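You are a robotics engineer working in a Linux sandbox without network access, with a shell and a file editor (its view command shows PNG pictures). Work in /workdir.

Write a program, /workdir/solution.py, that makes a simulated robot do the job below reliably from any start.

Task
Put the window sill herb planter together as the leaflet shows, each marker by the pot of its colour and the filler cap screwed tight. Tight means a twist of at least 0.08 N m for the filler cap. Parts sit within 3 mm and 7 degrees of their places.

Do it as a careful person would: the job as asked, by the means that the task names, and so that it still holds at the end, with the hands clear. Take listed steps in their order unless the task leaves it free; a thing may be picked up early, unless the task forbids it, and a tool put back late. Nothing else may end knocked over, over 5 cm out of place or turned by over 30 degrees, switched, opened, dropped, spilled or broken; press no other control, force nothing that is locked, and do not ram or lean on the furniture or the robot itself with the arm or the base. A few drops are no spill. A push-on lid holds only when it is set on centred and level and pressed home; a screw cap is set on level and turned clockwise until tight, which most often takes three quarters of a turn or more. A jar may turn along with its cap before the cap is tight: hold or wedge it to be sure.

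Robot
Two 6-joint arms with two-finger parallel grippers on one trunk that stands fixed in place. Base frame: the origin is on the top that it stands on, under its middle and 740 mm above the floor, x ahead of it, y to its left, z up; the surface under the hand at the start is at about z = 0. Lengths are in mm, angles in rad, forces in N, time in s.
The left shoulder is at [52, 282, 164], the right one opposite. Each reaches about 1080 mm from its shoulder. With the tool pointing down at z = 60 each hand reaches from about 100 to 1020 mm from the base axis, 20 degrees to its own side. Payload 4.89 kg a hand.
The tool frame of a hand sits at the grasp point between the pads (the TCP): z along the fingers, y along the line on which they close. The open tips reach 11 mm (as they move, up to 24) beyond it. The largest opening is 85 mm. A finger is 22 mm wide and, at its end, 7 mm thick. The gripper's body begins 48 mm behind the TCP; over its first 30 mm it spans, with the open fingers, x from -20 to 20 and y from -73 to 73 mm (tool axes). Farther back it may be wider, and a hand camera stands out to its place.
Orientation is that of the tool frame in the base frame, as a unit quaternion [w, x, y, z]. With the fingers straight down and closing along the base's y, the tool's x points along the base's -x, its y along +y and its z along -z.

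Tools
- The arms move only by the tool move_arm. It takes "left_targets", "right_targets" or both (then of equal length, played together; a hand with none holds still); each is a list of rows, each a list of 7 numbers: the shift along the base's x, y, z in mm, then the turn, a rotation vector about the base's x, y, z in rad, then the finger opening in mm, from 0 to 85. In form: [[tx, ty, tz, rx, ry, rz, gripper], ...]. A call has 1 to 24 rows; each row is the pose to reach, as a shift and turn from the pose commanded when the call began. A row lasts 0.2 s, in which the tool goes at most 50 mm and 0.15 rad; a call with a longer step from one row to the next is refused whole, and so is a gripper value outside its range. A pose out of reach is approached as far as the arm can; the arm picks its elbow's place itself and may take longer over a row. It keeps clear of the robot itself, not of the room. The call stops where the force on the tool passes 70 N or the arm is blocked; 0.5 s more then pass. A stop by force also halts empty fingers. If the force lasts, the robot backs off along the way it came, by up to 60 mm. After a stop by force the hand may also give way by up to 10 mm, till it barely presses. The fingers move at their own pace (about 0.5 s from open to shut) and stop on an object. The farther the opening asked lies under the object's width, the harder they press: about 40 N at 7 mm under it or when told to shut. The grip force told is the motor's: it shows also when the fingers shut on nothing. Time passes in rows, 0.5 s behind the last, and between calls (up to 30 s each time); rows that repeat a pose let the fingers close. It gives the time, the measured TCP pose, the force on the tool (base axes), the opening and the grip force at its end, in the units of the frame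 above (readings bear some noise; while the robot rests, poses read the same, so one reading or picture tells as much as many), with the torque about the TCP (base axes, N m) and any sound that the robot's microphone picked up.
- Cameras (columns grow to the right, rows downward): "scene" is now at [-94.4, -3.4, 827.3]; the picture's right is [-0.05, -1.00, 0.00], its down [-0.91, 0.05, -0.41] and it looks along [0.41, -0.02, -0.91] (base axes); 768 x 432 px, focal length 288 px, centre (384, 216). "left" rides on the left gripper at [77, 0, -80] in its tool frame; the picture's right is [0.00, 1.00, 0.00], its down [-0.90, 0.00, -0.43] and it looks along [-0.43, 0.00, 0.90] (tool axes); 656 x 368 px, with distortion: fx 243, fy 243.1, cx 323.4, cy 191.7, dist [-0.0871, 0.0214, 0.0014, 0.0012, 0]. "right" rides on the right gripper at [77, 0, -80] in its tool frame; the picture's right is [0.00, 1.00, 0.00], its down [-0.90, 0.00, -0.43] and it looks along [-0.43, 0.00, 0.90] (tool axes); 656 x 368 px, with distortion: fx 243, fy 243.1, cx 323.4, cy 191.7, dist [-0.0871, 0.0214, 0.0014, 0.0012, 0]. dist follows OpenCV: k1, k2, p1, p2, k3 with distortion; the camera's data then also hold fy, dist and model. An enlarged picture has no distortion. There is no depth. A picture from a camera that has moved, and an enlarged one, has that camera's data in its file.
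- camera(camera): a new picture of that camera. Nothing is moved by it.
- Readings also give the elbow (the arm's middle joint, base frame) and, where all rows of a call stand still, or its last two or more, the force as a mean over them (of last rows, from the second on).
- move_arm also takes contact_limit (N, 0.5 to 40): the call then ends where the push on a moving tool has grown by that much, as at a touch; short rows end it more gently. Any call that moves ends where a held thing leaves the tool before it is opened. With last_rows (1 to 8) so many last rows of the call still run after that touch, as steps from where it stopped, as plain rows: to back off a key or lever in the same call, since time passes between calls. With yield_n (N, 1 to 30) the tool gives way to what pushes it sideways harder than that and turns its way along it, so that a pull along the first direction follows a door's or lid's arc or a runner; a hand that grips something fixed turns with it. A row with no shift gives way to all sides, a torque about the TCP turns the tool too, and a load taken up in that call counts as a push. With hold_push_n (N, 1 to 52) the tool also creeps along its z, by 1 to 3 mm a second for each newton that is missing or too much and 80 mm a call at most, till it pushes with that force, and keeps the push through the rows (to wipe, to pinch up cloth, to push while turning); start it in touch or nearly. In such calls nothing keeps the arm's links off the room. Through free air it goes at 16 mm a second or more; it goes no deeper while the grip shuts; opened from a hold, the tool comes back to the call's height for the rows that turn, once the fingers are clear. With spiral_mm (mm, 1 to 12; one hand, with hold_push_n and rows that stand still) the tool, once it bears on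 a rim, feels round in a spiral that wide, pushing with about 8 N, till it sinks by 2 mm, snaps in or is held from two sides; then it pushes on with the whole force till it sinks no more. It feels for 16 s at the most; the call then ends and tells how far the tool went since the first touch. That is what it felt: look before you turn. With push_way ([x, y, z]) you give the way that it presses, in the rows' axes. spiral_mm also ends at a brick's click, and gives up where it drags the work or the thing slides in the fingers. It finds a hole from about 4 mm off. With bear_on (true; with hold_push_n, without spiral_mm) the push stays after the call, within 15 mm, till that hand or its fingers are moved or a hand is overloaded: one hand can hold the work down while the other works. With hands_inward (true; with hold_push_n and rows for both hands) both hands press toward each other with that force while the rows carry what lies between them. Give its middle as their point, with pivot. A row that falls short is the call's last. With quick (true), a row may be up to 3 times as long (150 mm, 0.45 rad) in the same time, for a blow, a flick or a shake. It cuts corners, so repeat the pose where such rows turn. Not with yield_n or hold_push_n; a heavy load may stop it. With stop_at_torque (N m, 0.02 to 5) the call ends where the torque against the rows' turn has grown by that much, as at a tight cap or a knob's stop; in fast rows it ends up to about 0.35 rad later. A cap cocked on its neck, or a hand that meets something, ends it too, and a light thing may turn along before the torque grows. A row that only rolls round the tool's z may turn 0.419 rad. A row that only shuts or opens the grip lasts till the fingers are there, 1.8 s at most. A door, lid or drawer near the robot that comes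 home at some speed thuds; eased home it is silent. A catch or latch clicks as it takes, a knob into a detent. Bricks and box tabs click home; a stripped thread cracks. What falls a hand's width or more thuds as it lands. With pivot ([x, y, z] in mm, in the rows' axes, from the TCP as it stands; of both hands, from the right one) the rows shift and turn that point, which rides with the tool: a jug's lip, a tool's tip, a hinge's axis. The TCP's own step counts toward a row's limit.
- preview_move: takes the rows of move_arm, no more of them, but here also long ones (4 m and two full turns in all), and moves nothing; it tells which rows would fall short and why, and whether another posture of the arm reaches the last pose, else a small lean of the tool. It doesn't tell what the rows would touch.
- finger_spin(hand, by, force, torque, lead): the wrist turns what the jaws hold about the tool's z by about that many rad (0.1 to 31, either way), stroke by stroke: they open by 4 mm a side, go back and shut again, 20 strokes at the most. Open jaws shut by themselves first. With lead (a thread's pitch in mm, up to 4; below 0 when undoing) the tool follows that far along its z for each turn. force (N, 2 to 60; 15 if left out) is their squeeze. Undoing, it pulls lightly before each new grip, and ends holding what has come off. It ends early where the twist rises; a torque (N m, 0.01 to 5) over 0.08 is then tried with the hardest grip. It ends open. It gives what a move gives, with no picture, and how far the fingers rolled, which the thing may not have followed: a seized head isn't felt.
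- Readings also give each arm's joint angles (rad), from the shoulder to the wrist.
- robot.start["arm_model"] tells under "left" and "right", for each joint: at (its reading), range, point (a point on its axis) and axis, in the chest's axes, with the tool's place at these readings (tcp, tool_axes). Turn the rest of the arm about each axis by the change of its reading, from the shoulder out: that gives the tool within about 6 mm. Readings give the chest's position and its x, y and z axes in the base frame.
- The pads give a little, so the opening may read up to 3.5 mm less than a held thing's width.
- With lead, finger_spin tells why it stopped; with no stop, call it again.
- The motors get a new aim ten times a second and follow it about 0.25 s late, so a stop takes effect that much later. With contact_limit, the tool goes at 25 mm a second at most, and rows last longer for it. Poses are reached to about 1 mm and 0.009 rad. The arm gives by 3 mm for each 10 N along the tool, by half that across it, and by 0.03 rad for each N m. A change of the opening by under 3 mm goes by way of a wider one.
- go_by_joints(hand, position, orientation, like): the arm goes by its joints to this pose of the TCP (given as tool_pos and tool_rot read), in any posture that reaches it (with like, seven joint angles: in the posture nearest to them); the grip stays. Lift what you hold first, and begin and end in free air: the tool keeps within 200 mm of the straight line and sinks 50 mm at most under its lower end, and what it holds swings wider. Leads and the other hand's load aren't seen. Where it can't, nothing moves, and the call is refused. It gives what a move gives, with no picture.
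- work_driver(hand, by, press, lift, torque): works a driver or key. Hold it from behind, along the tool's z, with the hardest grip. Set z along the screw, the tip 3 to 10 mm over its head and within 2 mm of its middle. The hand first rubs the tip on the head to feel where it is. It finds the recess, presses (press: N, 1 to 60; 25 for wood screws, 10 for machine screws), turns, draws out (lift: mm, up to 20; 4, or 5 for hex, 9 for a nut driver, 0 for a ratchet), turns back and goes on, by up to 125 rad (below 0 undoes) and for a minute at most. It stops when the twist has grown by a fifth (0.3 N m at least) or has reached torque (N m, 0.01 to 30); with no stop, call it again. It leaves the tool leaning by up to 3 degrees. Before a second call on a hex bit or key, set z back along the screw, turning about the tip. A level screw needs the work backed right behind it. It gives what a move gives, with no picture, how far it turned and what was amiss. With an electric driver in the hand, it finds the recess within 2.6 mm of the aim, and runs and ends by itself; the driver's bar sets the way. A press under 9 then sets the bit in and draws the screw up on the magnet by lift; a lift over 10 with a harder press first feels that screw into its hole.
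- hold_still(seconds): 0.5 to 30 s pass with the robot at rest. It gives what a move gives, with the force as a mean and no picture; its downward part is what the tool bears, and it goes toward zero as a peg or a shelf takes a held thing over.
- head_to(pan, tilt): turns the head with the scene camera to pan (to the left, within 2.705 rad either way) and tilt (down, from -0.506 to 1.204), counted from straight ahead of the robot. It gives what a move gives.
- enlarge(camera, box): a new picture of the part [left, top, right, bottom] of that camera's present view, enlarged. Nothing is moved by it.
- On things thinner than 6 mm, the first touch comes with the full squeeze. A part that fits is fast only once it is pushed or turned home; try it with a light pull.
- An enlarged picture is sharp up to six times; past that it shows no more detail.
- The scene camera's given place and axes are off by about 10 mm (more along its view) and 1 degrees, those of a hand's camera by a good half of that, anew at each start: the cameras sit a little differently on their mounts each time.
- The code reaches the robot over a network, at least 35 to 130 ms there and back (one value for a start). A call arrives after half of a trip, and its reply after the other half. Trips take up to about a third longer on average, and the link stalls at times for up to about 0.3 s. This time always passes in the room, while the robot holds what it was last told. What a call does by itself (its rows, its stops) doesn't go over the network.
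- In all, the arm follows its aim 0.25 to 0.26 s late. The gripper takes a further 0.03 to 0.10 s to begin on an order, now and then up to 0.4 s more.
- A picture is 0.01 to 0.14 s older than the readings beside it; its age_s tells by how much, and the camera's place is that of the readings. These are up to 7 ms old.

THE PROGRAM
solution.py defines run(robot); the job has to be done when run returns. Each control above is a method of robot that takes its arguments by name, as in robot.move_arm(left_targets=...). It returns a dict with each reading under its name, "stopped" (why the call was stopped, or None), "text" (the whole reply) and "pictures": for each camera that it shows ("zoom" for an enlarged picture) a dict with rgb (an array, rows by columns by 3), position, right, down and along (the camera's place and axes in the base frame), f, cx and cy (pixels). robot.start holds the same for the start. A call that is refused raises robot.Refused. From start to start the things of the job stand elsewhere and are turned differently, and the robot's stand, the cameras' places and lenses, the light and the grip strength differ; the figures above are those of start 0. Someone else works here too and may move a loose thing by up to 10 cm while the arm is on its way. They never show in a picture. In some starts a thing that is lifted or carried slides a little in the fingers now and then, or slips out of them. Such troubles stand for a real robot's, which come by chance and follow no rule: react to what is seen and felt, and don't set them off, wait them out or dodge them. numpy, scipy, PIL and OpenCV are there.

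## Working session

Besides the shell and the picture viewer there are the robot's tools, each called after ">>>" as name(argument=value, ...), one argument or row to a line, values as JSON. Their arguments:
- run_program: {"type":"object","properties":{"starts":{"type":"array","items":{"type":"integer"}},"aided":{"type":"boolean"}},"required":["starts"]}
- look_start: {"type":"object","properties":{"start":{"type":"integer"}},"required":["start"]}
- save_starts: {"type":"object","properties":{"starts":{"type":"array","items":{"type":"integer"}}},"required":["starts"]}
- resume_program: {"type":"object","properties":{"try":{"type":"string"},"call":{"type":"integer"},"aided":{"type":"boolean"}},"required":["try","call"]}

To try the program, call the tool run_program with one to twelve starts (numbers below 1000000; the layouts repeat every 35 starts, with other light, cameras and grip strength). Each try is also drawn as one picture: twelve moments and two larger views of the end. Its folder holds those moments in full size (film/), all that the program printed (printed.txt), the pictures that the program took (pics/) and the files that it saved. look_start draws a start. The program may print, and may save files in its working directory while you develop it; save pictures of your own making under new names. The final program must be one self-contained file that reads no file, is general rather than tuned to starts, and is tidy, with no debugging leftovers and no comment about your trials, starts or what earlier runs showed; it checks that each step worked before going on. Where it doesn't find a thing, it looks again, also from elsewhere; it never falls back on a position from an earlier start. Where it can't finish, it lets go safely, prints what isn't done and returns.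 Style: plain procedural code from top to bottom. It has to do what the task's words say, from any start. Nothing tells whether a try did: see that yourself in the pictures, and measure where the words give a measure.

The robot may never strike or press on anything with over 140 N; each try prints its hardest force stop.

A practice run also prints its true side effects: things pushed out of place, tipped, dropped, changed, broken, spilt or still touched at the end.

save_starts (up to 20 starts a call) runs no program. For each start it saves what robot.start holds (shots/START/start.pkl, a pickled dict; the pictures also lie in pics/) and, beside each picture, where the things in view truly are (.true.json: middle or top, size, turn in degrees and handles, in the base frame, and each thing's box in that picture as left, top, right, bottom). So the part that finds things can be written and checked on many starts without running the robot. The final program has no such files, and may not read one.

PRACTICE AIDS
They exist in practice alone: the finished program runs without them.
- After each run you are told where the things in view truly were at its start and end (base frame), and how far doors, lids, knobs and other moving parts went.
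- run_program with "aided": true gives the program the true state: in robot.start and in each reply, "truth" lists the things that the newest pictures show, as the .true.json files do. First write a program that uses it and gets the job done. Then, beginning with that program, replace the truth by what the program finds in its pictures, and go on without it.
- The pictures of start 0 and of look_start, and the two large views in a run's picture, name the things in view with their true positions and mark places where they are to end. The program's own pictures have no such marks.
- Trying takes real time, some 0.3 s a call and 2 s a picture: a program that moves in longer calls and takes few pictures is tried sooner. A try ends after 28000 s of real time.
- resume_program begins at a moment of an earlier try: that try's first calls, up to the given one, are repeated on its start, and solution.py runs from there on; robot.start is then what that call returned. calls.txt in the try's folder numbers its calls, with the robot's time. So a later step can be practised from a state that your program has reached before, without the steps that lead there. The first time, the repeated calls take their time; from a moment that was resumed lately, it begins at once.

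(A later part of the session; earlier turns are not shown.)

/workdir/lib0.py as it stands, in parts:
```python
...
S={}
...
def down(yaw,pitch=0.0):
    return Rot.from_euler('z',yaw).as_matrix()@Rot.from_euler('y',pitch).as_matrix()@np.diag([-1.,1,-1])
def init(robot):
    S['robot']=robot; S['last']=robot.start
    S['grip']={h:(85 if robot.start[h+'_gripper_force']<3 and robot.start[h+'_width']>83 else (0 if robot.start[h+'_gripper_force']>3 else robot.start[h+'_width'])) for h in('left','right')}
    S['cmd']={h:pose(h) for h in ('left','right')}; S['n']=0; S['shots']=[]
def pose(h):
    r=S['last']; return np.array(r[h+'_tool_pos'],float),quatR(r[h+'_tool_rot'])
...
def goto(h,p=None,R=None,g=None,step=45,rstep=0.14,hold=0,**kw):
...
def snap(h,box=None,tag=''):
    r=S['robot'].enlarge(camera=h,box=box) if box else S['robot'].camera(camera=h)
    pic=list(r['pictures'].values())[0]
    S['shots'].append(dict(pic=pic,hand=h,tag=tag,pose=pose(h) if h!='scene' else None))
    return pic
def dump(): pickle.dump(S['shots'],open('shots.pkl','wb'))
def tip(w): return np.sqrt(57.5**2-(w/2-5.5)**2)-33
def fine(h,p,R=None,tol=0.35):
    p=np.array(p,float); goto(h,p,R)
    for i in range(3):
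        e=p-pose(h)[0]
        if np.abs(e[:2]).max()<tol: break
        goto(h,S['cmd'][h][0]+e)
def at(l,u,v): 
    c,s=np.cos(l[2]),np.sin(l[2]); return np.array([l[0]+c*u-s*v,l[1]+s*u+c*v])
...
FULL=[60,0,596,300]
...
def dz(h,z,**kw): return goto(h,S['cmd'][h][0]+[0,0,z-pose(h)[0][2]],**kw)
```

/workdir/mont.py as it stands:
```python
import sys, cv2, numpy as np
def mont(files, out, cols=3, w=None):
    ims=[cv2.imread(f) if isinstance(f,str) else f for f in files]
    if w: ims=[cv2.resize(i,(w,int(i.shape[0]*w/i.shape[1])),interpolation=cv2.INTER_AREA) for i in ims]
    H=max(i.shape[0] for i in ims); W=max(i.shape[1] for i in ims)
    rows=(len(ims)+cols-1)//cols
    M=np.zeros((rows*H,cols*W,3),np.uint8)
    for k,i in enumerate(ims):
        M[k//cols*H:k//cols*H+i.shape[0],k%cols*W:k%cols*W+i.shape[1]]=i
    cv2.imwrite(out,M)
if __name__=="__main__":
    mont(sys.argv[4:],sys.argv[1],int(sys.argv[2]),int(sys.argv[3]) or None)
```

>>> resume_program(
  try="005_start0",
  call=27,
  aided=true,
)

```text
start 0: the program ran to its end; ended at 119 s after 29 calls; force stops 0; side effects: none; picture: runs/008_start0/film.png
truly, at the start (base frame, mm): planter trough middle [387.0, -38.0, 33.0], turned -89.0 degrees; planter lid middle [219.0, 8.0, 13.0], turned 86.0 degrees; wick cup middle [161.0, 225.0, 30.0], turned -105.0 degrees; basil pot middle [525.0, 325.0, 51.0], turned 157.0 degrees; basil marker middle [412.0, -309.0, 30.0], turned -92.0 degrees; wick cup middle [339.0, 291.0, 30.0], turned -142.0 degrees; sage pot middle [414.0, 193.0, 51.0], turned -56.0 degrees; sage marker middle [411.0, -364.0, 30.0], turned -92.0 degrees; wick cup middle [62.0, 230.0, 30.0], turned 79.0 degrees; chives pot middle [335.0, 189.0, 54.0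], turned -5.0 degrees; chives marker middle [414.0, -254.0, 30.0], turned -92.0 degrees; gauge tube middle [473.0, -276.0, 49.0], turned -92.0 degrees; float stick middle [471.0, -346.0, 56.0], turned -92.0 degrees; filler cap middle [202.0, -221.0, 8.0], turned -102.0 degrees; leaflet middle [585.0, 21.0, 133.0], turned -88.0 degrees; parts holder middle [442.0, -310.0, 14.0], turned -92.0 degrees
truly, at the end (base frame, mm): planter trough middle [398.0, -40.0, 33.0], turned -95.0 degrees; planter lid middle [398.0, -40.0, 72.0], turned -94.0 degrees; wick cup middle [161.0, 225.0, 30.0], turned -105.0 degrees; basil pot middle [525.0, 325.0, 51.0], turned 157.0 degrees; basil marker middle [412.0, -309.0, 30.0], turned -92.0 degrees; wick cup middle [339.0, 291.0, 30.0], turned -142.0 degrees; sage pot middle [414.0, 193.0, 51.0], turned -56.0 degrees; sage marker middle [411.0, -364.0, 30.0], turned -92.0 degrees; wick cup middle [62.0, 230.0, 30.0], turned 79.0 degrees; chives pot middle [335.0, 189.0, 54.0], turned -5.0 degrees; chives marker middle [414.0, -254.0, 30.0], turned -92.0 degrees; gauge tube middle [473.0, -276.0, 49.0], turned -92.0 degrees; float stick middle [471.0, -346.0, 56.0], turned -92.0 degrees; filler cap middle [372.0, -151.0, 80.0], turned -116.0 degrees; parts holder middle [442.0, -310.0, 14.0], turned -92.0 degrees; leaflet middle [585.0, 21.0, 133.0], turned -88.0 degrees
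 w 30.9 39.9 F [-0.3, 0.7, 0.1] T [0.0, 0.0, 0.01] None  t 45.7
 r at [ 371.5 -149.7  149.5] err [-0.7  1.7 -0.5] [ 0.    -0.002  0.   ] w 30.9 39.9 F [0.3, -0.1, 0.4] T [-0.02, 0.0, 0.0] None  t 47.6
 r at [ 371.5 -151.3  118.7] err [-0.7  0.1  3.7] [-0.002 -0.002  0.   ] w 30.9 39.8 F [-1.3, -0.7, 3.1] T [0.02, 0.03, 0.02] None  t 48.4
 r at [ 372.6 -151.3  113.5] err [ 0.4  0.1 -1.5] [-0.002  0.     0.   ] w 30.6 40.2 F [-0.2, -0.1, 0.8] T [-0.04, 0.06, 0.0] None  t 49.2
 r at [ 371.2 -151.6  113.8] err [-0.5 -0.1 -2.7] [-0.004  0.     0.   ] w 30.6 40.0 F [0.3, -0.5, -1.7] T [-0.04, 0.01, 0.01] None  t 50.0
 r at [ 372.9 -151.5  115. ] err [ 0.2 -0.3 -2.7] [-0.006  0.     0.   ] w 30.6 39.6 F [0.5, 0.6, -0.9] T [-0.13, 0.02, 0.01] None  t 50.9
 r at [ 372.9 -151.3  113.5] err [ 0.2 -0.1 15.8] [-0.002 -0.002  0.   ] w 30.6 39.8 F [-0.1, -0.3, 0.8] T [-0.01, 0.02, -0.03] stopped in row 3 (right hand): the force on the tool changed by as much as was asked; the commanded pose now lies on the row's line, as far along as the tool got  t 52.1
    ["stopped in row 3 (right hand): the force on the tool changed by as much as was asked; the commanded pose now lies on the row's line, as far along as the tool got"]
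TRUE {'name': 'filler cap', 'centre': [373.0, -151.0, 86.0], 'yaw': -112.0, 'tilt': 0, 'foot_top_z': [78.0, 94.0]}
 r at [ 372.1 -151.   109.4] err [0. 0. 0.] [0. 0. 0.] w 46.4 0.0 F [-0.6, 0.1, 0.1] T [-0.01, -0.02, -0.01] None  t 90.5
    ['fingers rolled: 9.006', 'strokes: 5']
TRUE {'name': 'filler cap', 'centre': [372.0, -151.0, 82.0], 'yaw': 93.0, 'tilt': 0, 'foot_top_z': [74.0, 90.0]}
TRUE {'name': 'planter trough', 'centre': [387.0, -38.0, 33.0], 'yaw': -89.0, 'tilt': 0, 'foot_top_z': [0.0, 66.0]}
 r at [ 372.1 -150.8  108.1] err [0. 0. 0.] [0. 0. 0.] w 46.4 0.1 F [-0.3, 0.2, 0.3] T [0.02, 0.01, 0.02] the twist at the wrist rose to the torque asked for  t 116.0
    ['fingers rolled: 3.56', 'strokes: 4', 'stopped: the twist at the wrist rose to the torque asked for']
TRUE {'name': 'filler cap', 'centre': [372.0, -151.0, 80.0], 'yaw': -116.0, 'tilt': 0, 'foot_top_z': [72.0, 88.0]}
TRUE {'name': 'planter trough', 'centre': [398.0, -40.0, 33.0], 'yaw': -95.0, 'tilt': 0, 'foot_top_z': [0.0, 66.0]}
 r at [ 372.1 -150.8  108.1] err [0. 0. 0.] [0. 0. 0.] w 50.5 0.0 F [0.1, 1.0, 0.6] T [0.01, -0.01, -0.01] None  t 117.7
 r at [ 371.8 -152.5  189.5] err [-0.4 -1.1 -0.5] [ 0.001 -0.002 -0.   ] w 50.5 0.0 F [0.0, 0.1, -0.4] T [-0.02, 0.0, 0.03] None  t 118.7
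```

```bash
cd /workdir; tail -3 runs/008_start0/calls.txt; cat lib0.py > solution.py; cat >> solution.py <<'EOF'
def side(h,tag):
    goto(h,[300,0,260],down(0)); goto(h,[230,0,420],down(0,0.95)); snap('scene',[320,100,448,172],tag); snap('scene',[320,60,448,200],tag); goto(h,[300,0,260],down(0))
def run(robot):
    init(robot)
    h='right'
    L=[398,-40,np.radians(-94.3)]
    goto(h,[420,-38,240],down(0)); snap(h,FULL,'lidon')
    H=[442,-310,np.radians(-91.7)]
    for name,t,z,w,zo in (('tube',at(H,-35.3,31),100,45,200),('stick',at(H,35,31),114,40,220),('marker',at(H,0,-29.5),58,30,120)):
        R=down(0) if name!='marker' else down(H[2]+np.pi)
        goto(h,[*t,200],R,g=w); fine(h,[*t,z+25]); dz(h,z,step=10); goto(h,g=0)
        dz(h,zo,step=20); snap(h,[240,110,400,260],name+'held')
        side(h,name)
        goto(h,[*t,zo],R); fine(h,[*t,z+25]); dz(h,z,step=5,contact_limit=8); goto(h,g=w); dz(h,200)
    goto(h,[400,-400,300],down(0))
    h='left'
    for name,t,z,w,zo in (('cup',(339,291),70,75,200),('sage',(414,193),72,75,200),('chives',(335,189),72,75,200),('basil',(525,325),72,75,200)):
        R=down(0)
        goto(h,[t[0]+60,t[1],220],R,g=w); snap(h,[220,30,420,170],name)
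        goto(h,[*t,170],R,g=w); snap(h,[220,90,420,260],name); fine(h,[*t,z+25]); dz(h,z,step=10); goto(h,g=0)
        dz(h,zo,step=20); snap(h,[200,110,440,290],name+'held')
        side(h,name)
        goto(h,[*t,zo],R); fine(h,[*t,z+25]); dz(h,z-3,step=5,contact_limit=5); goto(h,g=w); dz(h,200)
    dump()
EOF
```

```text
54 117.7 s move_arm
55 118.7 s move_arm
56 118.8 s enlarge
```

>>> resume_program(
  try="008_start0",
  call=55,
  aided=true,
)

```text
start 0: the program ran to its end; ended at 305 s after 154 calls; force stops 0; side effects: none; picture: runs/009_start0/film.png
truly, at the start (base frame, mm): planter trough middle [387.0, -38.0, 33.0], turned -89.0 degrees; planter lid middle [219.0, 8.0, 13.0], turned 86.0 degrees; wick cup middle [161.0, 225.0, 30.0], turned -105.0 degrees; basil pot middle [525.0, 325.0, 51.0], turned 157.0 degrees; basil marker middle [412.0, -309.0, 30.0], turned -92.0 degrees; wick cup middle [339.0, 291.0, 30.0], turned -142.0 degrees; sage pot middle [414.0, 193.0, 51.0], turned -56.0 degrees; sage marker middle [411.0, -364.0, 30.0], turned -92.0 degrees; wick cup middle [62.0, 230.0, 30.0], turned 79.0 degrees; chives pot middle [335.0, 189.0, 54.0], turned -5.0 degrees; chives marker middle [414.0, -254.0, 30.0], turned -92.0 degrees; gauge tube middle [473.0, -276.0, 49.0], turned -92.0 degrees; float stick middle [471.0, -346.0, 56.0], turned -92.0 degrees; filler cap middle [202.0, -221.0, 8.0], turned -102.0 degrees; leaflet middle [585.0, 21.0, 133.0], turned -88.0 degrees; parts holder middle [442.0, -310.0, 14.0], turned -92.0 degrees
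truly, at the end (base frame, mm): planter trough middle [412.0, -43.0, 33.0], turned -101.0 degrees; planter lid middle [412.0, -44.0, 72.0], turned -101.0 degrees; wick cup middle [161.0, 225.0, 30.0], turned -105.0 degrees; basil pot middle [527.0, 324.0, 51.0], turned 152.0 degrees; basil marker middle [412.0, -309.0, 30.0], turned -92.0 degrees; wick cup middle [339.0, 291.0, 30.0], turned -135.0 degrees; sage pot middle [416.0, 191.0, 51.0], turned -55.0 degrees; sage marker middle [411.0, -364.0, 30.0], turned -92.0 degrees; wick cup middle [62.0, 230.0, 30.0], turned 79.0 degrees; chives pot middle [336.0, 190.0, 54.0], turned -11.0 degrees; chives marker middle [414.0, -254.0, 30.0], turned -92.0 degrees; gauge tube middle [473.0, -276.0, 49.0], turned -92.0 degrees; float stick middle [472.0, -346.0, 56.0], turned -92.0 degrees; filler cap middle [372.0, -151.0, 80.0], turned -112.0 degrees; parts holder middle [442.0, -310.0, 14.0], turned -92.0 degrees; door panel middle [296.0, 497.0, 74.0], turned -90.0 degrees
 l at [587.6 325.4 218.6] err [ 2.6  0.4 -1.4] [ 0.002  0.    -0.   ] w 75.4 0.0 F [-0.6, 0.5, -0.3] T [0.0, -0.02, 0.0] None  t 281.4
 l at [526.2 326.6 169.5] err [ 1.2  1.6 -0.5] [ 0.002 -0.004  0.   ] w 75.4 0.1 F [-0.9, 0.1, 0.3] T [-0.03, -0.03, -0.01] None  t 282.6
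 l at [525.8 323.7  95.3] err [ 0.8 -1.3 -1.7] [ 0.004  0.    -0.   ] w 75.4 0.0 F [0.7, -0.5, 0.2] T [0.01, 0.01, 0.0] None  t 283.7
 l at [525.  325.   97.1] err [ 0.8 -1.3 -1.6] [ 0.004 -0.002 -0.   ] w 75.4 0.1 F [0.4, -0.1, 0.0] T [-0.03, 0.02, -0.01] None  t 284.6
 l at [524.6 326.   72.7] err [ 0.4 -0.3 -0.9] [ 0.004  0.    -0.   ] w 75.4 0.0 F [-1.1, 0.0, 0.3] T [0.04, 0.02, -0.01] None  t 285.8
 l at [524.6 325.9  73.3] err [ 0.4 -0.4 -0.3] [ 0.002 -0.002  0.   ] w 45.7 40.2 F [-0.4, -0.7, 3.0] T [-0.05, -0.01, -0.01] None  t 287.3
 l at [523.4 326.  200.4] err [-0.8 -0.3  0.1] [ 0.002  0.    -0.   ] w 45.7 39.9 F [0.3, -0.7, -0.7] T [-0.02, 0.0, -0.01] None  t 289.3
 l at [298.8   1.3 260.2] err [-1.2  1.3  0.2] [ 0.002  0.    -0.   ] w 45.7 39.8 F [-0.1, 0.4, -1.1] T [0.01, 0.0, 0.01] None  t 292.1
 l at [229.5   0.2 417.9] err [-0.5  0.2 -2.1] [ 0.005 -0.01   0.002] w 45.2 39.0 F [0.4, -0.2, 0.1] T [-0.02, 0.02, -0.02] None  t 294.1
 l at [300.8  -2.5 259.5] err [ 0.8 -2.5 -0.5] [ 0.004 -0.006 -0.   ] w 45.2 38.6 F [-0.1, 0.2, -0.4] T [0.01, -0.02, -0.03] None  t 296.4
 l at [526.3 324.9 202. ] err [ 1.3 -0.1  2. ] [ 0.004 -0.006 -0.   ] w 45.2 39.2 F [0.3, 0.4, -0.2] T [0.0, -0.04, 0.01] None  t 298.8
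 l at [524.1 326.3  96.9] err [-0.9  1.3 -0.1] [ 0.006 -0.006 -0.   ] w 45.2 38.5 F [-0.4, -1.1, -0.4] T [0.0, -0.02, 0.03] None  t 300.1
 l at [525.3 324.7  97. ] err [-0.6  1.  -0.1] [ 0.006 -0.006 -0.   ] w 45.2 39.0 F [0.1, -0.1, -0.5] T [-0.01, 0.0, 0.02] None  t 300.9
 l at [526.1 323.8  73.4] err [0.2 0.1 4.3] [ 0.006 -0.006 -0.   ] w 45.2 38.9 F [0.5, -0.1, 1.3] T [0.01, 0.01, 0.01] stopped in row 6 (left hand): the force on the tool changed by as much as was asked; the commanded pose now lies on the row's line, as far along as the tool got  t 302.9
    ["stopped in row 6 (left hand): the force on the tool changed by as much as was asked; the commanded pose now lies on the row's line, as far along as the tool got"]
 l at [526.  323.8  73.3] err [-0.1  0.  -0.1] [0. 0. 0.] w 75.0 0.0 F [0.7, -0.1, -0.7] T [-0.03, 0.0, 0.02] None  t 303.9
 l at [525.8 323.7 197.8] err [-0.3 -0.1 -2.3] [-0.    -0.002 -0.   ] w 75.0 0.1 F [0.1, -0.1, 0.5] T [-0.05, 0.02, 0.01] None  t 305.1
```

```bash
cd /workdir; grep -n "stopped" runs/009_start0/printed.txt | grep -v "\[\"" | cut -c1-150; cat > t6.py <<'EOF'
from vis0 import *
from mont import mont
sh=pickle.load(open('runs/009_start0/shots.pkl','rb'))
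print([(i,s['hand'],s['tag']) for i,s in enumerate(sh)])
sc=[s['pic']['rgb'][...,::-1] for s in sh if s['hand']=='scene']
mont([sh[0]['pic']['rgb'][...,::-1]]+[sc[i] for i in range(1,14,2)],'v/m1.png',3,520)
EOF
python3 t6.py
```

```text
72: l at [339.7 291.1  71.3] err [0.2 0.7 4.1] [ 0.    -0.002 -0.004] w 50.2 36.4 F [0.4, 0.2, 1.1] T [-0.01, 0.01, 0.02] stopped in row 6 (left hand)
91: l at [414.3 193.7  93.1] err [ 0.2 -1.4 23.3] [-0.     0.002  0.   ] w 35.4 37.7 F [-1.2, -0.7, -1.1] T [-0.03, 0.01, 0.0] stopped in row 3 (left 
108: l at [334.9 189.7  72.3] err [-0.1  0.7  5.1] [-0.002  0.004  0.   ] w 44.6 38.3 F [-0.2, -0.8, -0.4] T [0.01, 0.02, -0.01] stopped in row 6 (lef
125: l at [526.1 323.8  73.4] err [0.2 0.1 4.3] [ 0.006 -0.006 -0.   ] w 45.2 38.9 F [0.5, -0.1, 1.3] T [0.01, 0.01, 0.01] stopped in row 6 (left hand
[(0, 'right', 'lidon'), (1, 'right', 'tubeheld'), (2, 'scene', 'tube'), (3, 'scene', 'tube'), (4, 'right', 'stickheld'), (5, 'scene', 'stick'), (6, 'scene', 'stick'), (7, 'right', 'markerheld'), (8, 'scene', 'marker'), (9, 'scene', 'marker'), (10, 'left', 'cup'), (11, 'left', 'cup'), (12, 'left', 'cupheld'), (13, 'scene', 'cup'), (14, 'scene', 'cup'), (15, 'left', 'sage'), (16, 'left', 'sage'), (17, 'left', 'sageheld'), (18, 'scene', 'sage'), (19, 'scene', 'sage'), (20, 'left', 'chives'), (21, 'left', 'chives'), (22, 'left', 'chivesheld'), (23, 'scene', 'chives'), (24, 'scene', 'chives'), (25, 'left', 'basil'), (26, 'left', 'basil'), (27, 'left', 'basilheld'), (28, 'scene', 'basil'), (29, 'scene', 'basil')]
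```

View /workdir/v/m1.png

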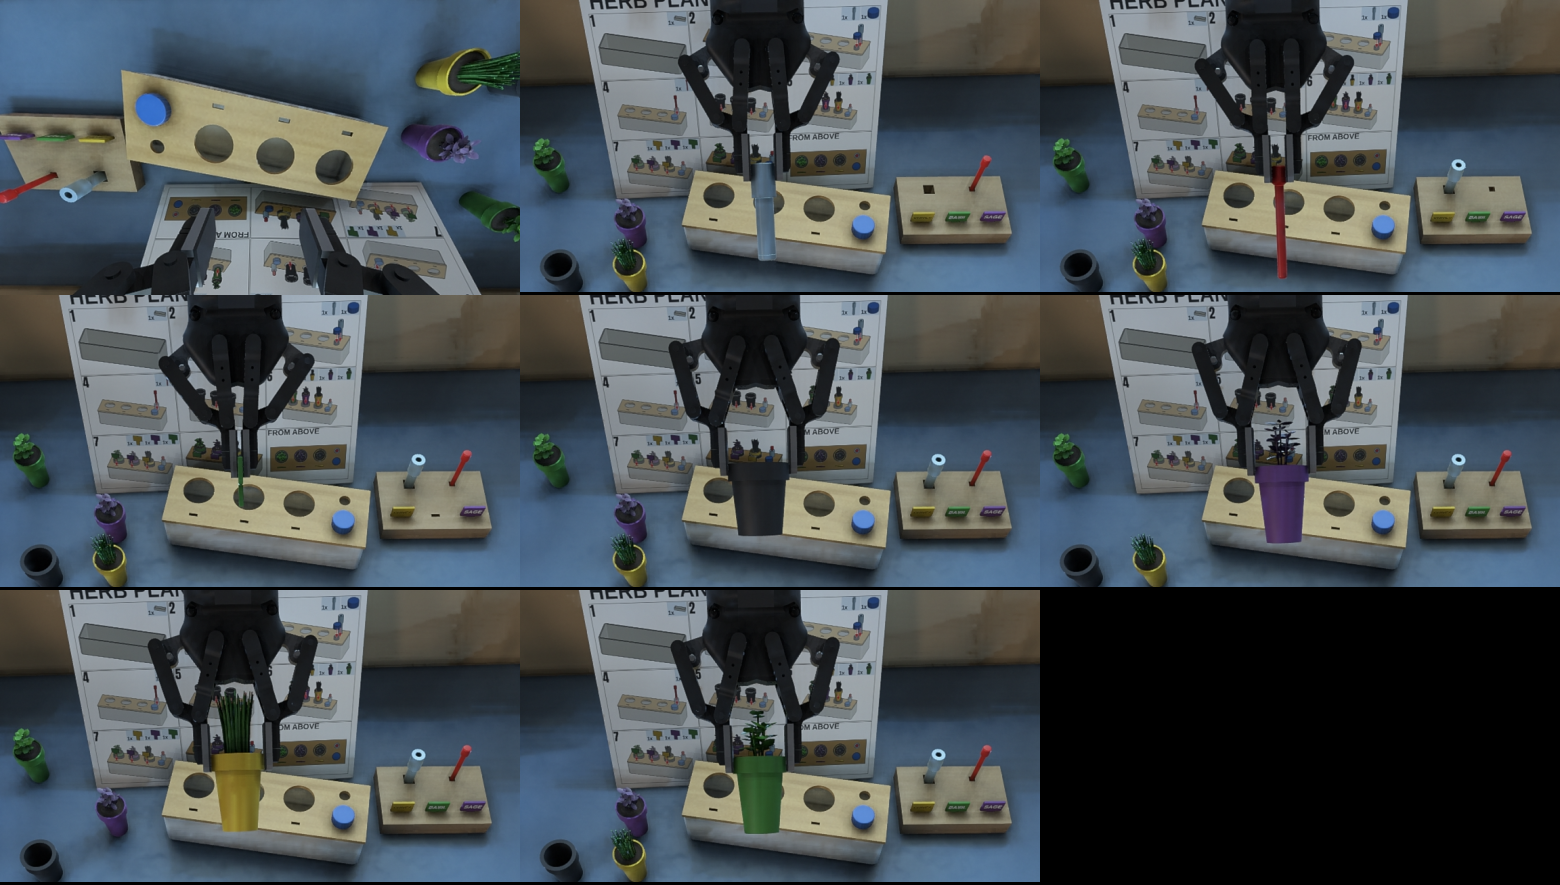

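```bash
cd /workdir; sed -n '60,95p' runs/009_start0/printed.txt | cut -c1-140; cat > t6.py <<'EOF'
from vis0 import *
from mont import mont
sh=pickle.load(open('runs/009_start0/shots.pkl','rb'))
ims=[]
for i in (3,6,9,14,19,24):
    pic=sh[i]['pic']; im=pic['rgb']; H,W=im.shape[:2]
    j=i-1; im=sh[j]['pic']['rgb']
    ims.append(im[:,284:460,::-1] if i!=24 else im[:,260:436,::-1])
    print(im.shape, sh[j]['pic']['f'], np.linalg.norm(np.array([230,0,420])-sh[j]['pic']['position']))
mont([cv2.resize(i,None,fx=1.5,fy=1.5,interpolation=cv2.INTER_CUBIC) for i in ims],'v/m1.png',6)
mont([sh[i]['pic']['rgb'][...,::-1] for i in (1,4,7,10,11,12,15,16,17,20,22,25,27)],'v/m2.png',4,390)
EOF
python3 t6.py
```

```text
 l at [339.7 291.3  94.1] err [ 0.5 -0.3 -0.3] [0. 0. 0.] w 75.6 0.1 F [0.0, -0.3, -0.2] T [0.02, 0.02, 0.0] None  t 208.7
 l at [339.5 292.2  70.8] err [0.3 0.6 0.5] [0. 0. 0.] w 75.6 0.0 F [0.4, 0.1, -0.4] T [0.0, 0.02, -0.01] None  t 209.9
 l at [339.8 292.1  71.3] err [0.6 0.5 1. ] [-0.002  0.    -0.002] w 51.4 39.8 F [-1.9, -0.3, 3.2] T [-0.02, 0.03, -0.01] None  t 211.4
 l at [338.7 291.7 198. ] err [-0.5  0.1 -1. ] [-0.002  0.     0.   ] w 51.4 39.9 F [0.2, 0.8, -1.0] T [-0.01, -0.05, -0.01] None  t 213.5
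 l at [299.8  -1.4 259.6] err [-0.2 -1.4 -0.4] [ 0.    -0.002 -0.002] w 51.4 39.9 F [0.0, 0.5, -0.5] T [0.01, 0.0, -0.04] None  t 215.6
 l at [228.4   1.2 420.6] err [-1.6  1.2  0.6] [ 0.003 -0.003 -0.004] w 51.4 39.6 F [0.1, -0.2, -0.2] T [0.01, 0.0, 0.02] None  t 217.7
 l at [298.8   0.9 261.9] err [-1.2  0.9  1.9] [ 0.    -0.004 -0.004] w 50.2 35.9 F [0.0, -1.1, 0.5] T [-0.01, 0.0, 0.01] None  t 220.0
 l at [336.6 291.1 201. ] err [-2.4  0.1  1. ] [ 0.002 -0.002 -0.004] w 50.2 36.2 F [0.9, 0.3, -1.0] T [0.01, -0.02, -0.02] None  t 222.1
 l at [336.8 291.4  95. ] err [-2.2  0.4  0. ] [ 0.002 -0.004 -0.004] w 50.2 36.2 F [0.8, -0.1, 0.5] T [0.04, -0.01, -0.02] None  t 223.3
 l at [339.8 291.7  94.6] err [-1.4  1.1 -0.4] [ 0.002 -0.002 -0.004] w 50.2 36.4 F [-0.5, 0.5, 0.0] T [-0.03, 0.03, -0.02] None  t 224.2
 l at [339.9 290.5  94.7] err [-0.5  0.6 -0.7] [ 0.002 -0.002 -0.004] w 50.2 36.7 F [0.0, 0.6, 0.0] T [0.03, 0.01, 0.04] None  t 225.0
 l at [338.8 290.5  95.5] err [-0.7  0.1 -0.2] [ 0.002 -0.002 -0.004] w 50.2 36.4 F [0.1, 0.0, 0.3] T [-0.05, -0.02, 0.0] None  t 226.0
 l at [339.7 291.1  71.3] err [0.2 0.7 4.1] [ 0.    -0.002 -0.004] w 50.2 36.4 F [0.4, 0.2, 1.1] T [-0.01, 0.01, 0.02] stopped in row 6 (lef
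    ["stopped in row 6 (left hand): the force on the tool changed by as much as was asked; the commanded pose now lies on the row's line, as
 l at [339.7 291.1  71.2] err [ 0.   0.  -0.1] [ 0.002 -0.     0.   ] w 75.0 0.0 F [-0.2, 0.7, 0.5] T [0.02, -0.02, 0.03] None  t 229.0
 l at [339.4 289.4 199.9] err [-0.3 -1.7 -0.2] [-0.    -0.004 -0.   ] w 75.0 0.0 F [-0.6, -0.2, -0.2] T [0.02, 0.0, -0.01] None  t 230.2
 l at [474.8 193.1 221.3] err [0.8 0.1 1.3] [0.002 0.006 0.006] w 75.0 0.0 F [-0.8, -0.1, -0.2] T [0.0, 0.01, -0.02] None  t 231.6
 l at [414.2 193.1 171. ] err [0.2 0.1 1. ] [-0.002 -0.     0.006] w 75.0 0.0 F [-1.0, -1.2, -0.3] T [0.02, -0.02, -0.01] None  t 232.8
 l at [412.7 190.2  98. ] err [-1.3 -2.8  1. ] [-0.002  0.004  0.006] w 75.0 0.0 F [-0.5, 0.2, -0.2] T [0.0, 0.01, 0.01] None  t 233.9
 l at [414.6 193.4  96.4] err [ 0.6  0.4 -0.6] [-0.004  0.002  0.006] w 75.0 0.0 F [-0.2, 0.1, 0.8] T [-0.04, -0.01, -0.01] None  t 234.8
 l at [414.5 193.3  96.4] err [ 1.1  0.7 -1.2] [-0.002  0.002  0.006] w 75.0 0.1 F [-0.2, 0.5, -0.4] T [-0.01, 0.0, 0.05] None  t 235.6
 l at [413.4 193.4  97.6] err [ 0.5  1.1 -0.6] [-0.002  0.002  0.006] w 75.0 0.1 F [0.3, -1.1, 0.9] T [0.0, -0.01, 0.02] None  t 236.4
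 l at [413.1 193.4  72.4] err [ 0.2  1.1 -0.2] [-0.002  0.002  0.006] w 75.0 0.1 F [0.4, 0.0, 0.2] T [0.04, 0.01, -0.02] None  t 237.6
 l at [413.3 193.5  72.8] err [0.4 1.2 0.2] [-0.002  0.002  0.006] w 45.0 39.8 F [-0.4, 0.8, 3.1] T [0.0, 0.02, -0.01] None  t 239.2
 l at [413.7 195.4 197.8] err [ 0.8  3.1 -2. ] [-0.002  0.002  0.006] w 45.0 39.9 F [-0.1, 0.5, -0.7] T [0.02, -0.02, 0.0] None  t 241.2
 l at [299.   -1.5 261.9] err [-1.  -1.5  1.9] [-0.002  0.002  0.006] w 45.0 39.7 F [0.8, 0.4, -0.5] T [0.01, 0.01, -0.02] None  t 243.2
 l at [229.1  -1.7 422.3] err [-0.9 -1.7  2.3] [ 0.004 -0.006  0.003] w 45.0 39.6 F [-0.2, 0.6, 0.1] T [-0.03, -0.05, 0.0] None  t 245.2
 l at [301.5  -1.6 261.7] err [ 1.5 -1.6  1.7] [-0.002 -0.004  0.   ] w 36.1 38.8 F [-0.3, -0.4, -1.1] T [-0.02, 0.0, 0.0] None  t 248.0
 l at [414.  192.6 202.3] err [ 0.  -0.4  2.3] [-0.004 -0.002  0.   ] w 36.1 38.5 F [0.0, 0.0, -0.1] T [0.03, -0.07, 0.0] None  t 249.9
 l at [413.9 190.9  96.5] err [-0.1 -2.1 -0.5] [-0.     0.002  0.   ] w 36.1 38.8 F [-0.6, -0.2, -0.7] T [-0.02, 0.01, 0.0] None  t 251.2
 l at [413.7 192.8  96.7] err [-0.4 -2.3 -0.8] [-0.     0.002  0.   ] w 36.1 38.8 F [-0.9, 0.1, -1.0] T [0.01, 0.01, 0.02] None  t 252.0
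 l at [414.3 193.7  93.1] err [ 0.2 -1.4 23.3] [-0.     0.002  0.   ] w 35.4 37.7 F [-1.2, -0.7, -1.1] T [-0.03, 0.01, 0.0] stopped in row 3
    ["stopped in row 3 (left hand): the force on the tool changed by as much as was asked; the commanded pose now lies on the row's line, as
 l at [414.4 193.6  93.1] err [ 0.1 -0.1  0. ] [0. 0. 0.] w 74.8 0.0 F [0.2, 0.6, -0.9] T [0.01, 0.0, -0.03] None  t 254.7
 l at [412.9 194.8 201.7] err [-1.4  1.1  1.7] [ 0.    -0.002  0.   ] w 74.8 0.0 F [0.0, -0.4, 0.4] T [0.04, -0.03, 0.0] None  t 255.9
 l at [396.1 190.4 221.5] err [1.1 1.4 1.5] [0. 0. 0.] w 74.8 0.0 F [0.0, -0.8, -0.4] T [-0.02, -0.01, 0.01] None  t 256.9
(432, 768, 3) 1726.1 520.648960433035
(432, 768, 3) 1726.1 520.648960433035
(432, 768, 3) 1726.1 520.648960433035
(432, 768, 3) 1726.1 520.648960433035
(432, 768, 3) 1726.1 520.6496230671833
(432, 768, 3) 1726.1 520.648960433035
```

View /workdir/v/m1.png

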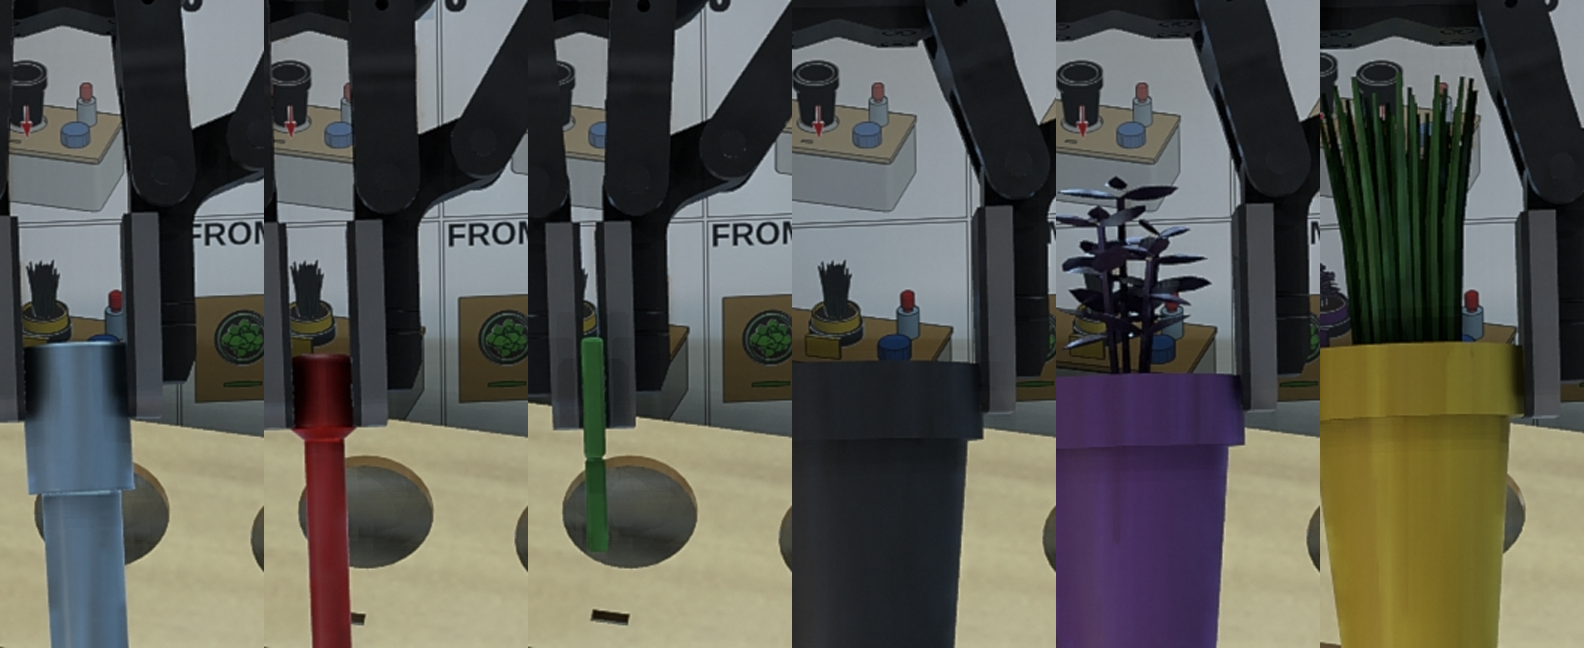

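View /workdir/v/m2.png

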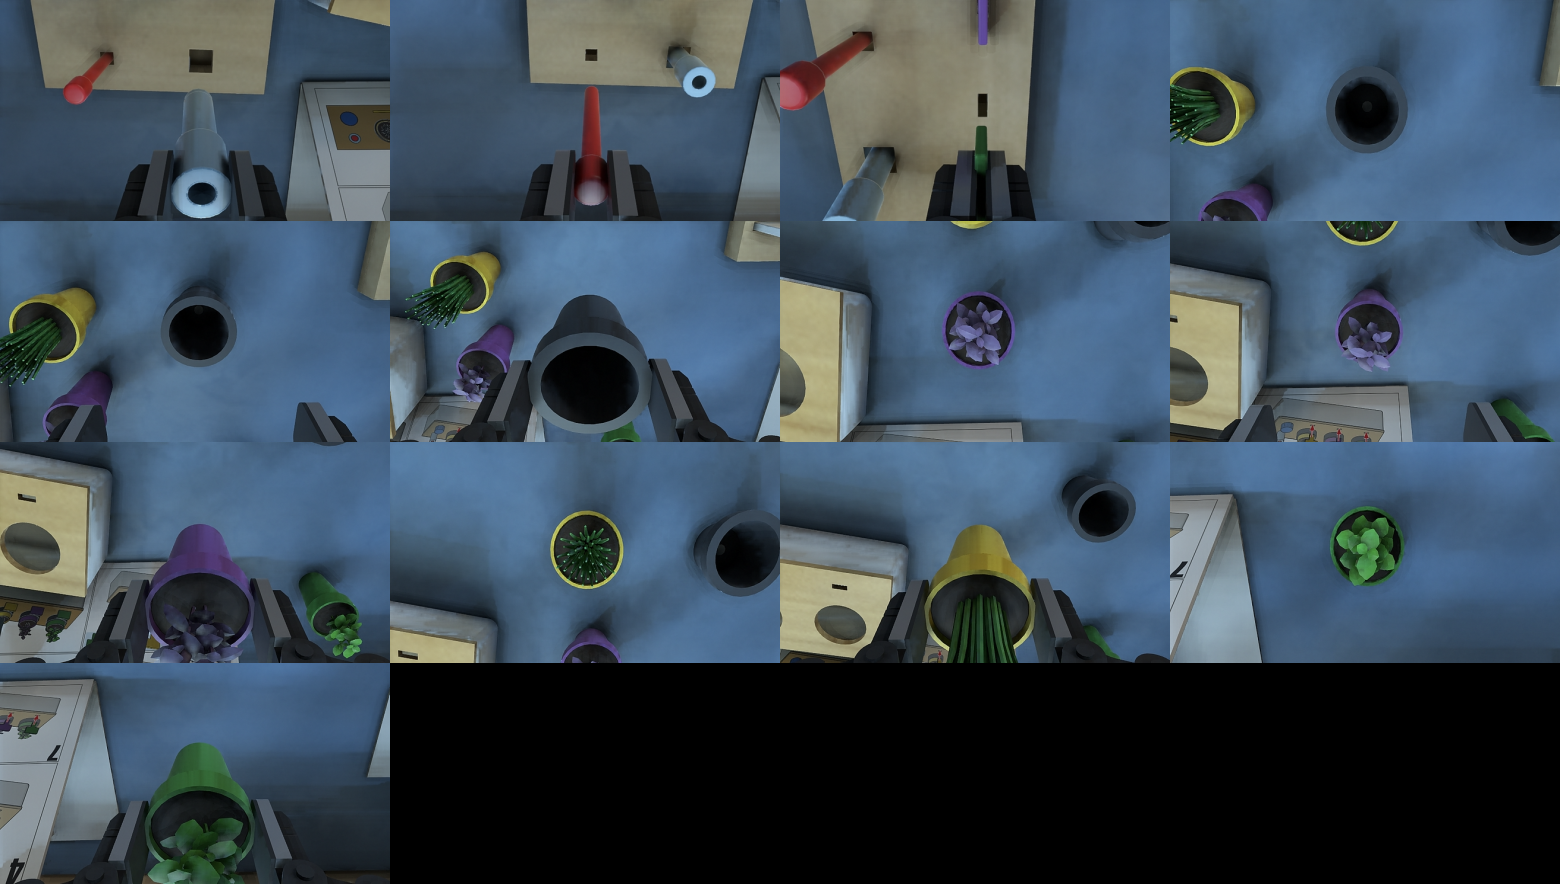

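```bash
cd /workdir
cat lib0.py > solution.py; cat >> solution.py <<'EOF'
def both(pl,Rl,pr,Rr,g=0):
    rows={}
    n=1
    D={}
    for h,p,R in(('left',pl,Rl),('right',pr,Rr)):
        p0,R0=pose(h); D[h]=np.r_[np.array(p)-p0,Rot.from_matrix(R@R0.T).as_rotvec()]
        n=max(n,int(np.ceil(max(np.linalg.norm(D[h][:3])/45,np.linalg.norm(D[h][3:])/.14))))
    r=S['robot'].move_arm(**{h+'_targets':[[float(x) for x in D[h]*k/n]+[g] for k in range(1,n+1)] for h in D})
    S['last']=r
    for h in D: S['cmd'][h]=pose(h); S['grip'][h]=g
    if r['stopped'] or 'reach' in r['text']: print(r['text'][-300:])
def snap(h,box=None,tag=''):
    r=S['robot'].enlarge(camera=h,box=box) if box else S['robot'].camera(camera=h)
    pic=list(r['pictures'].values())[0]
    S['shots'].append(dict(pic=pic,hand=h,tag=tag,pose=pose(h) if h!='scene' else None,truth=r.get('truth'),joints={k:S['last'][k+'_joint angles'] for k in('left','right')}))
    return pic
def run(robot):
    init(robot)
    W=[0,0,656,368]
    pl,pr=pose('left')[0],pose('right')[0]
    both([*pl[:2],380],down(0),[*pr[:2],380],down(0))
    both([400,330,380],down(-1.57),[400,-300,380],down(1.57))
    snap('left',W,'s'); snap('right',W,'s'); snap('scene',None,'s')
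    both([330,130,380],down(-2.4),[400,-400,380],down(1.57))
    snap('left',W,'s')
    both([330,250,380],down(0),[400,-400,380],down(1.57))
    snap('left',W,'s')
    both([400,480,380],down(0),[330,-60,380],down(1.57))
    snap('right',W,'s'); snap('scene',None,'s')
    both([400,480,380],down(0),[330,-60,380],down(2.9))
    snap('right',W,'s')
    dump()
EOF
```

```text
(no output)
```

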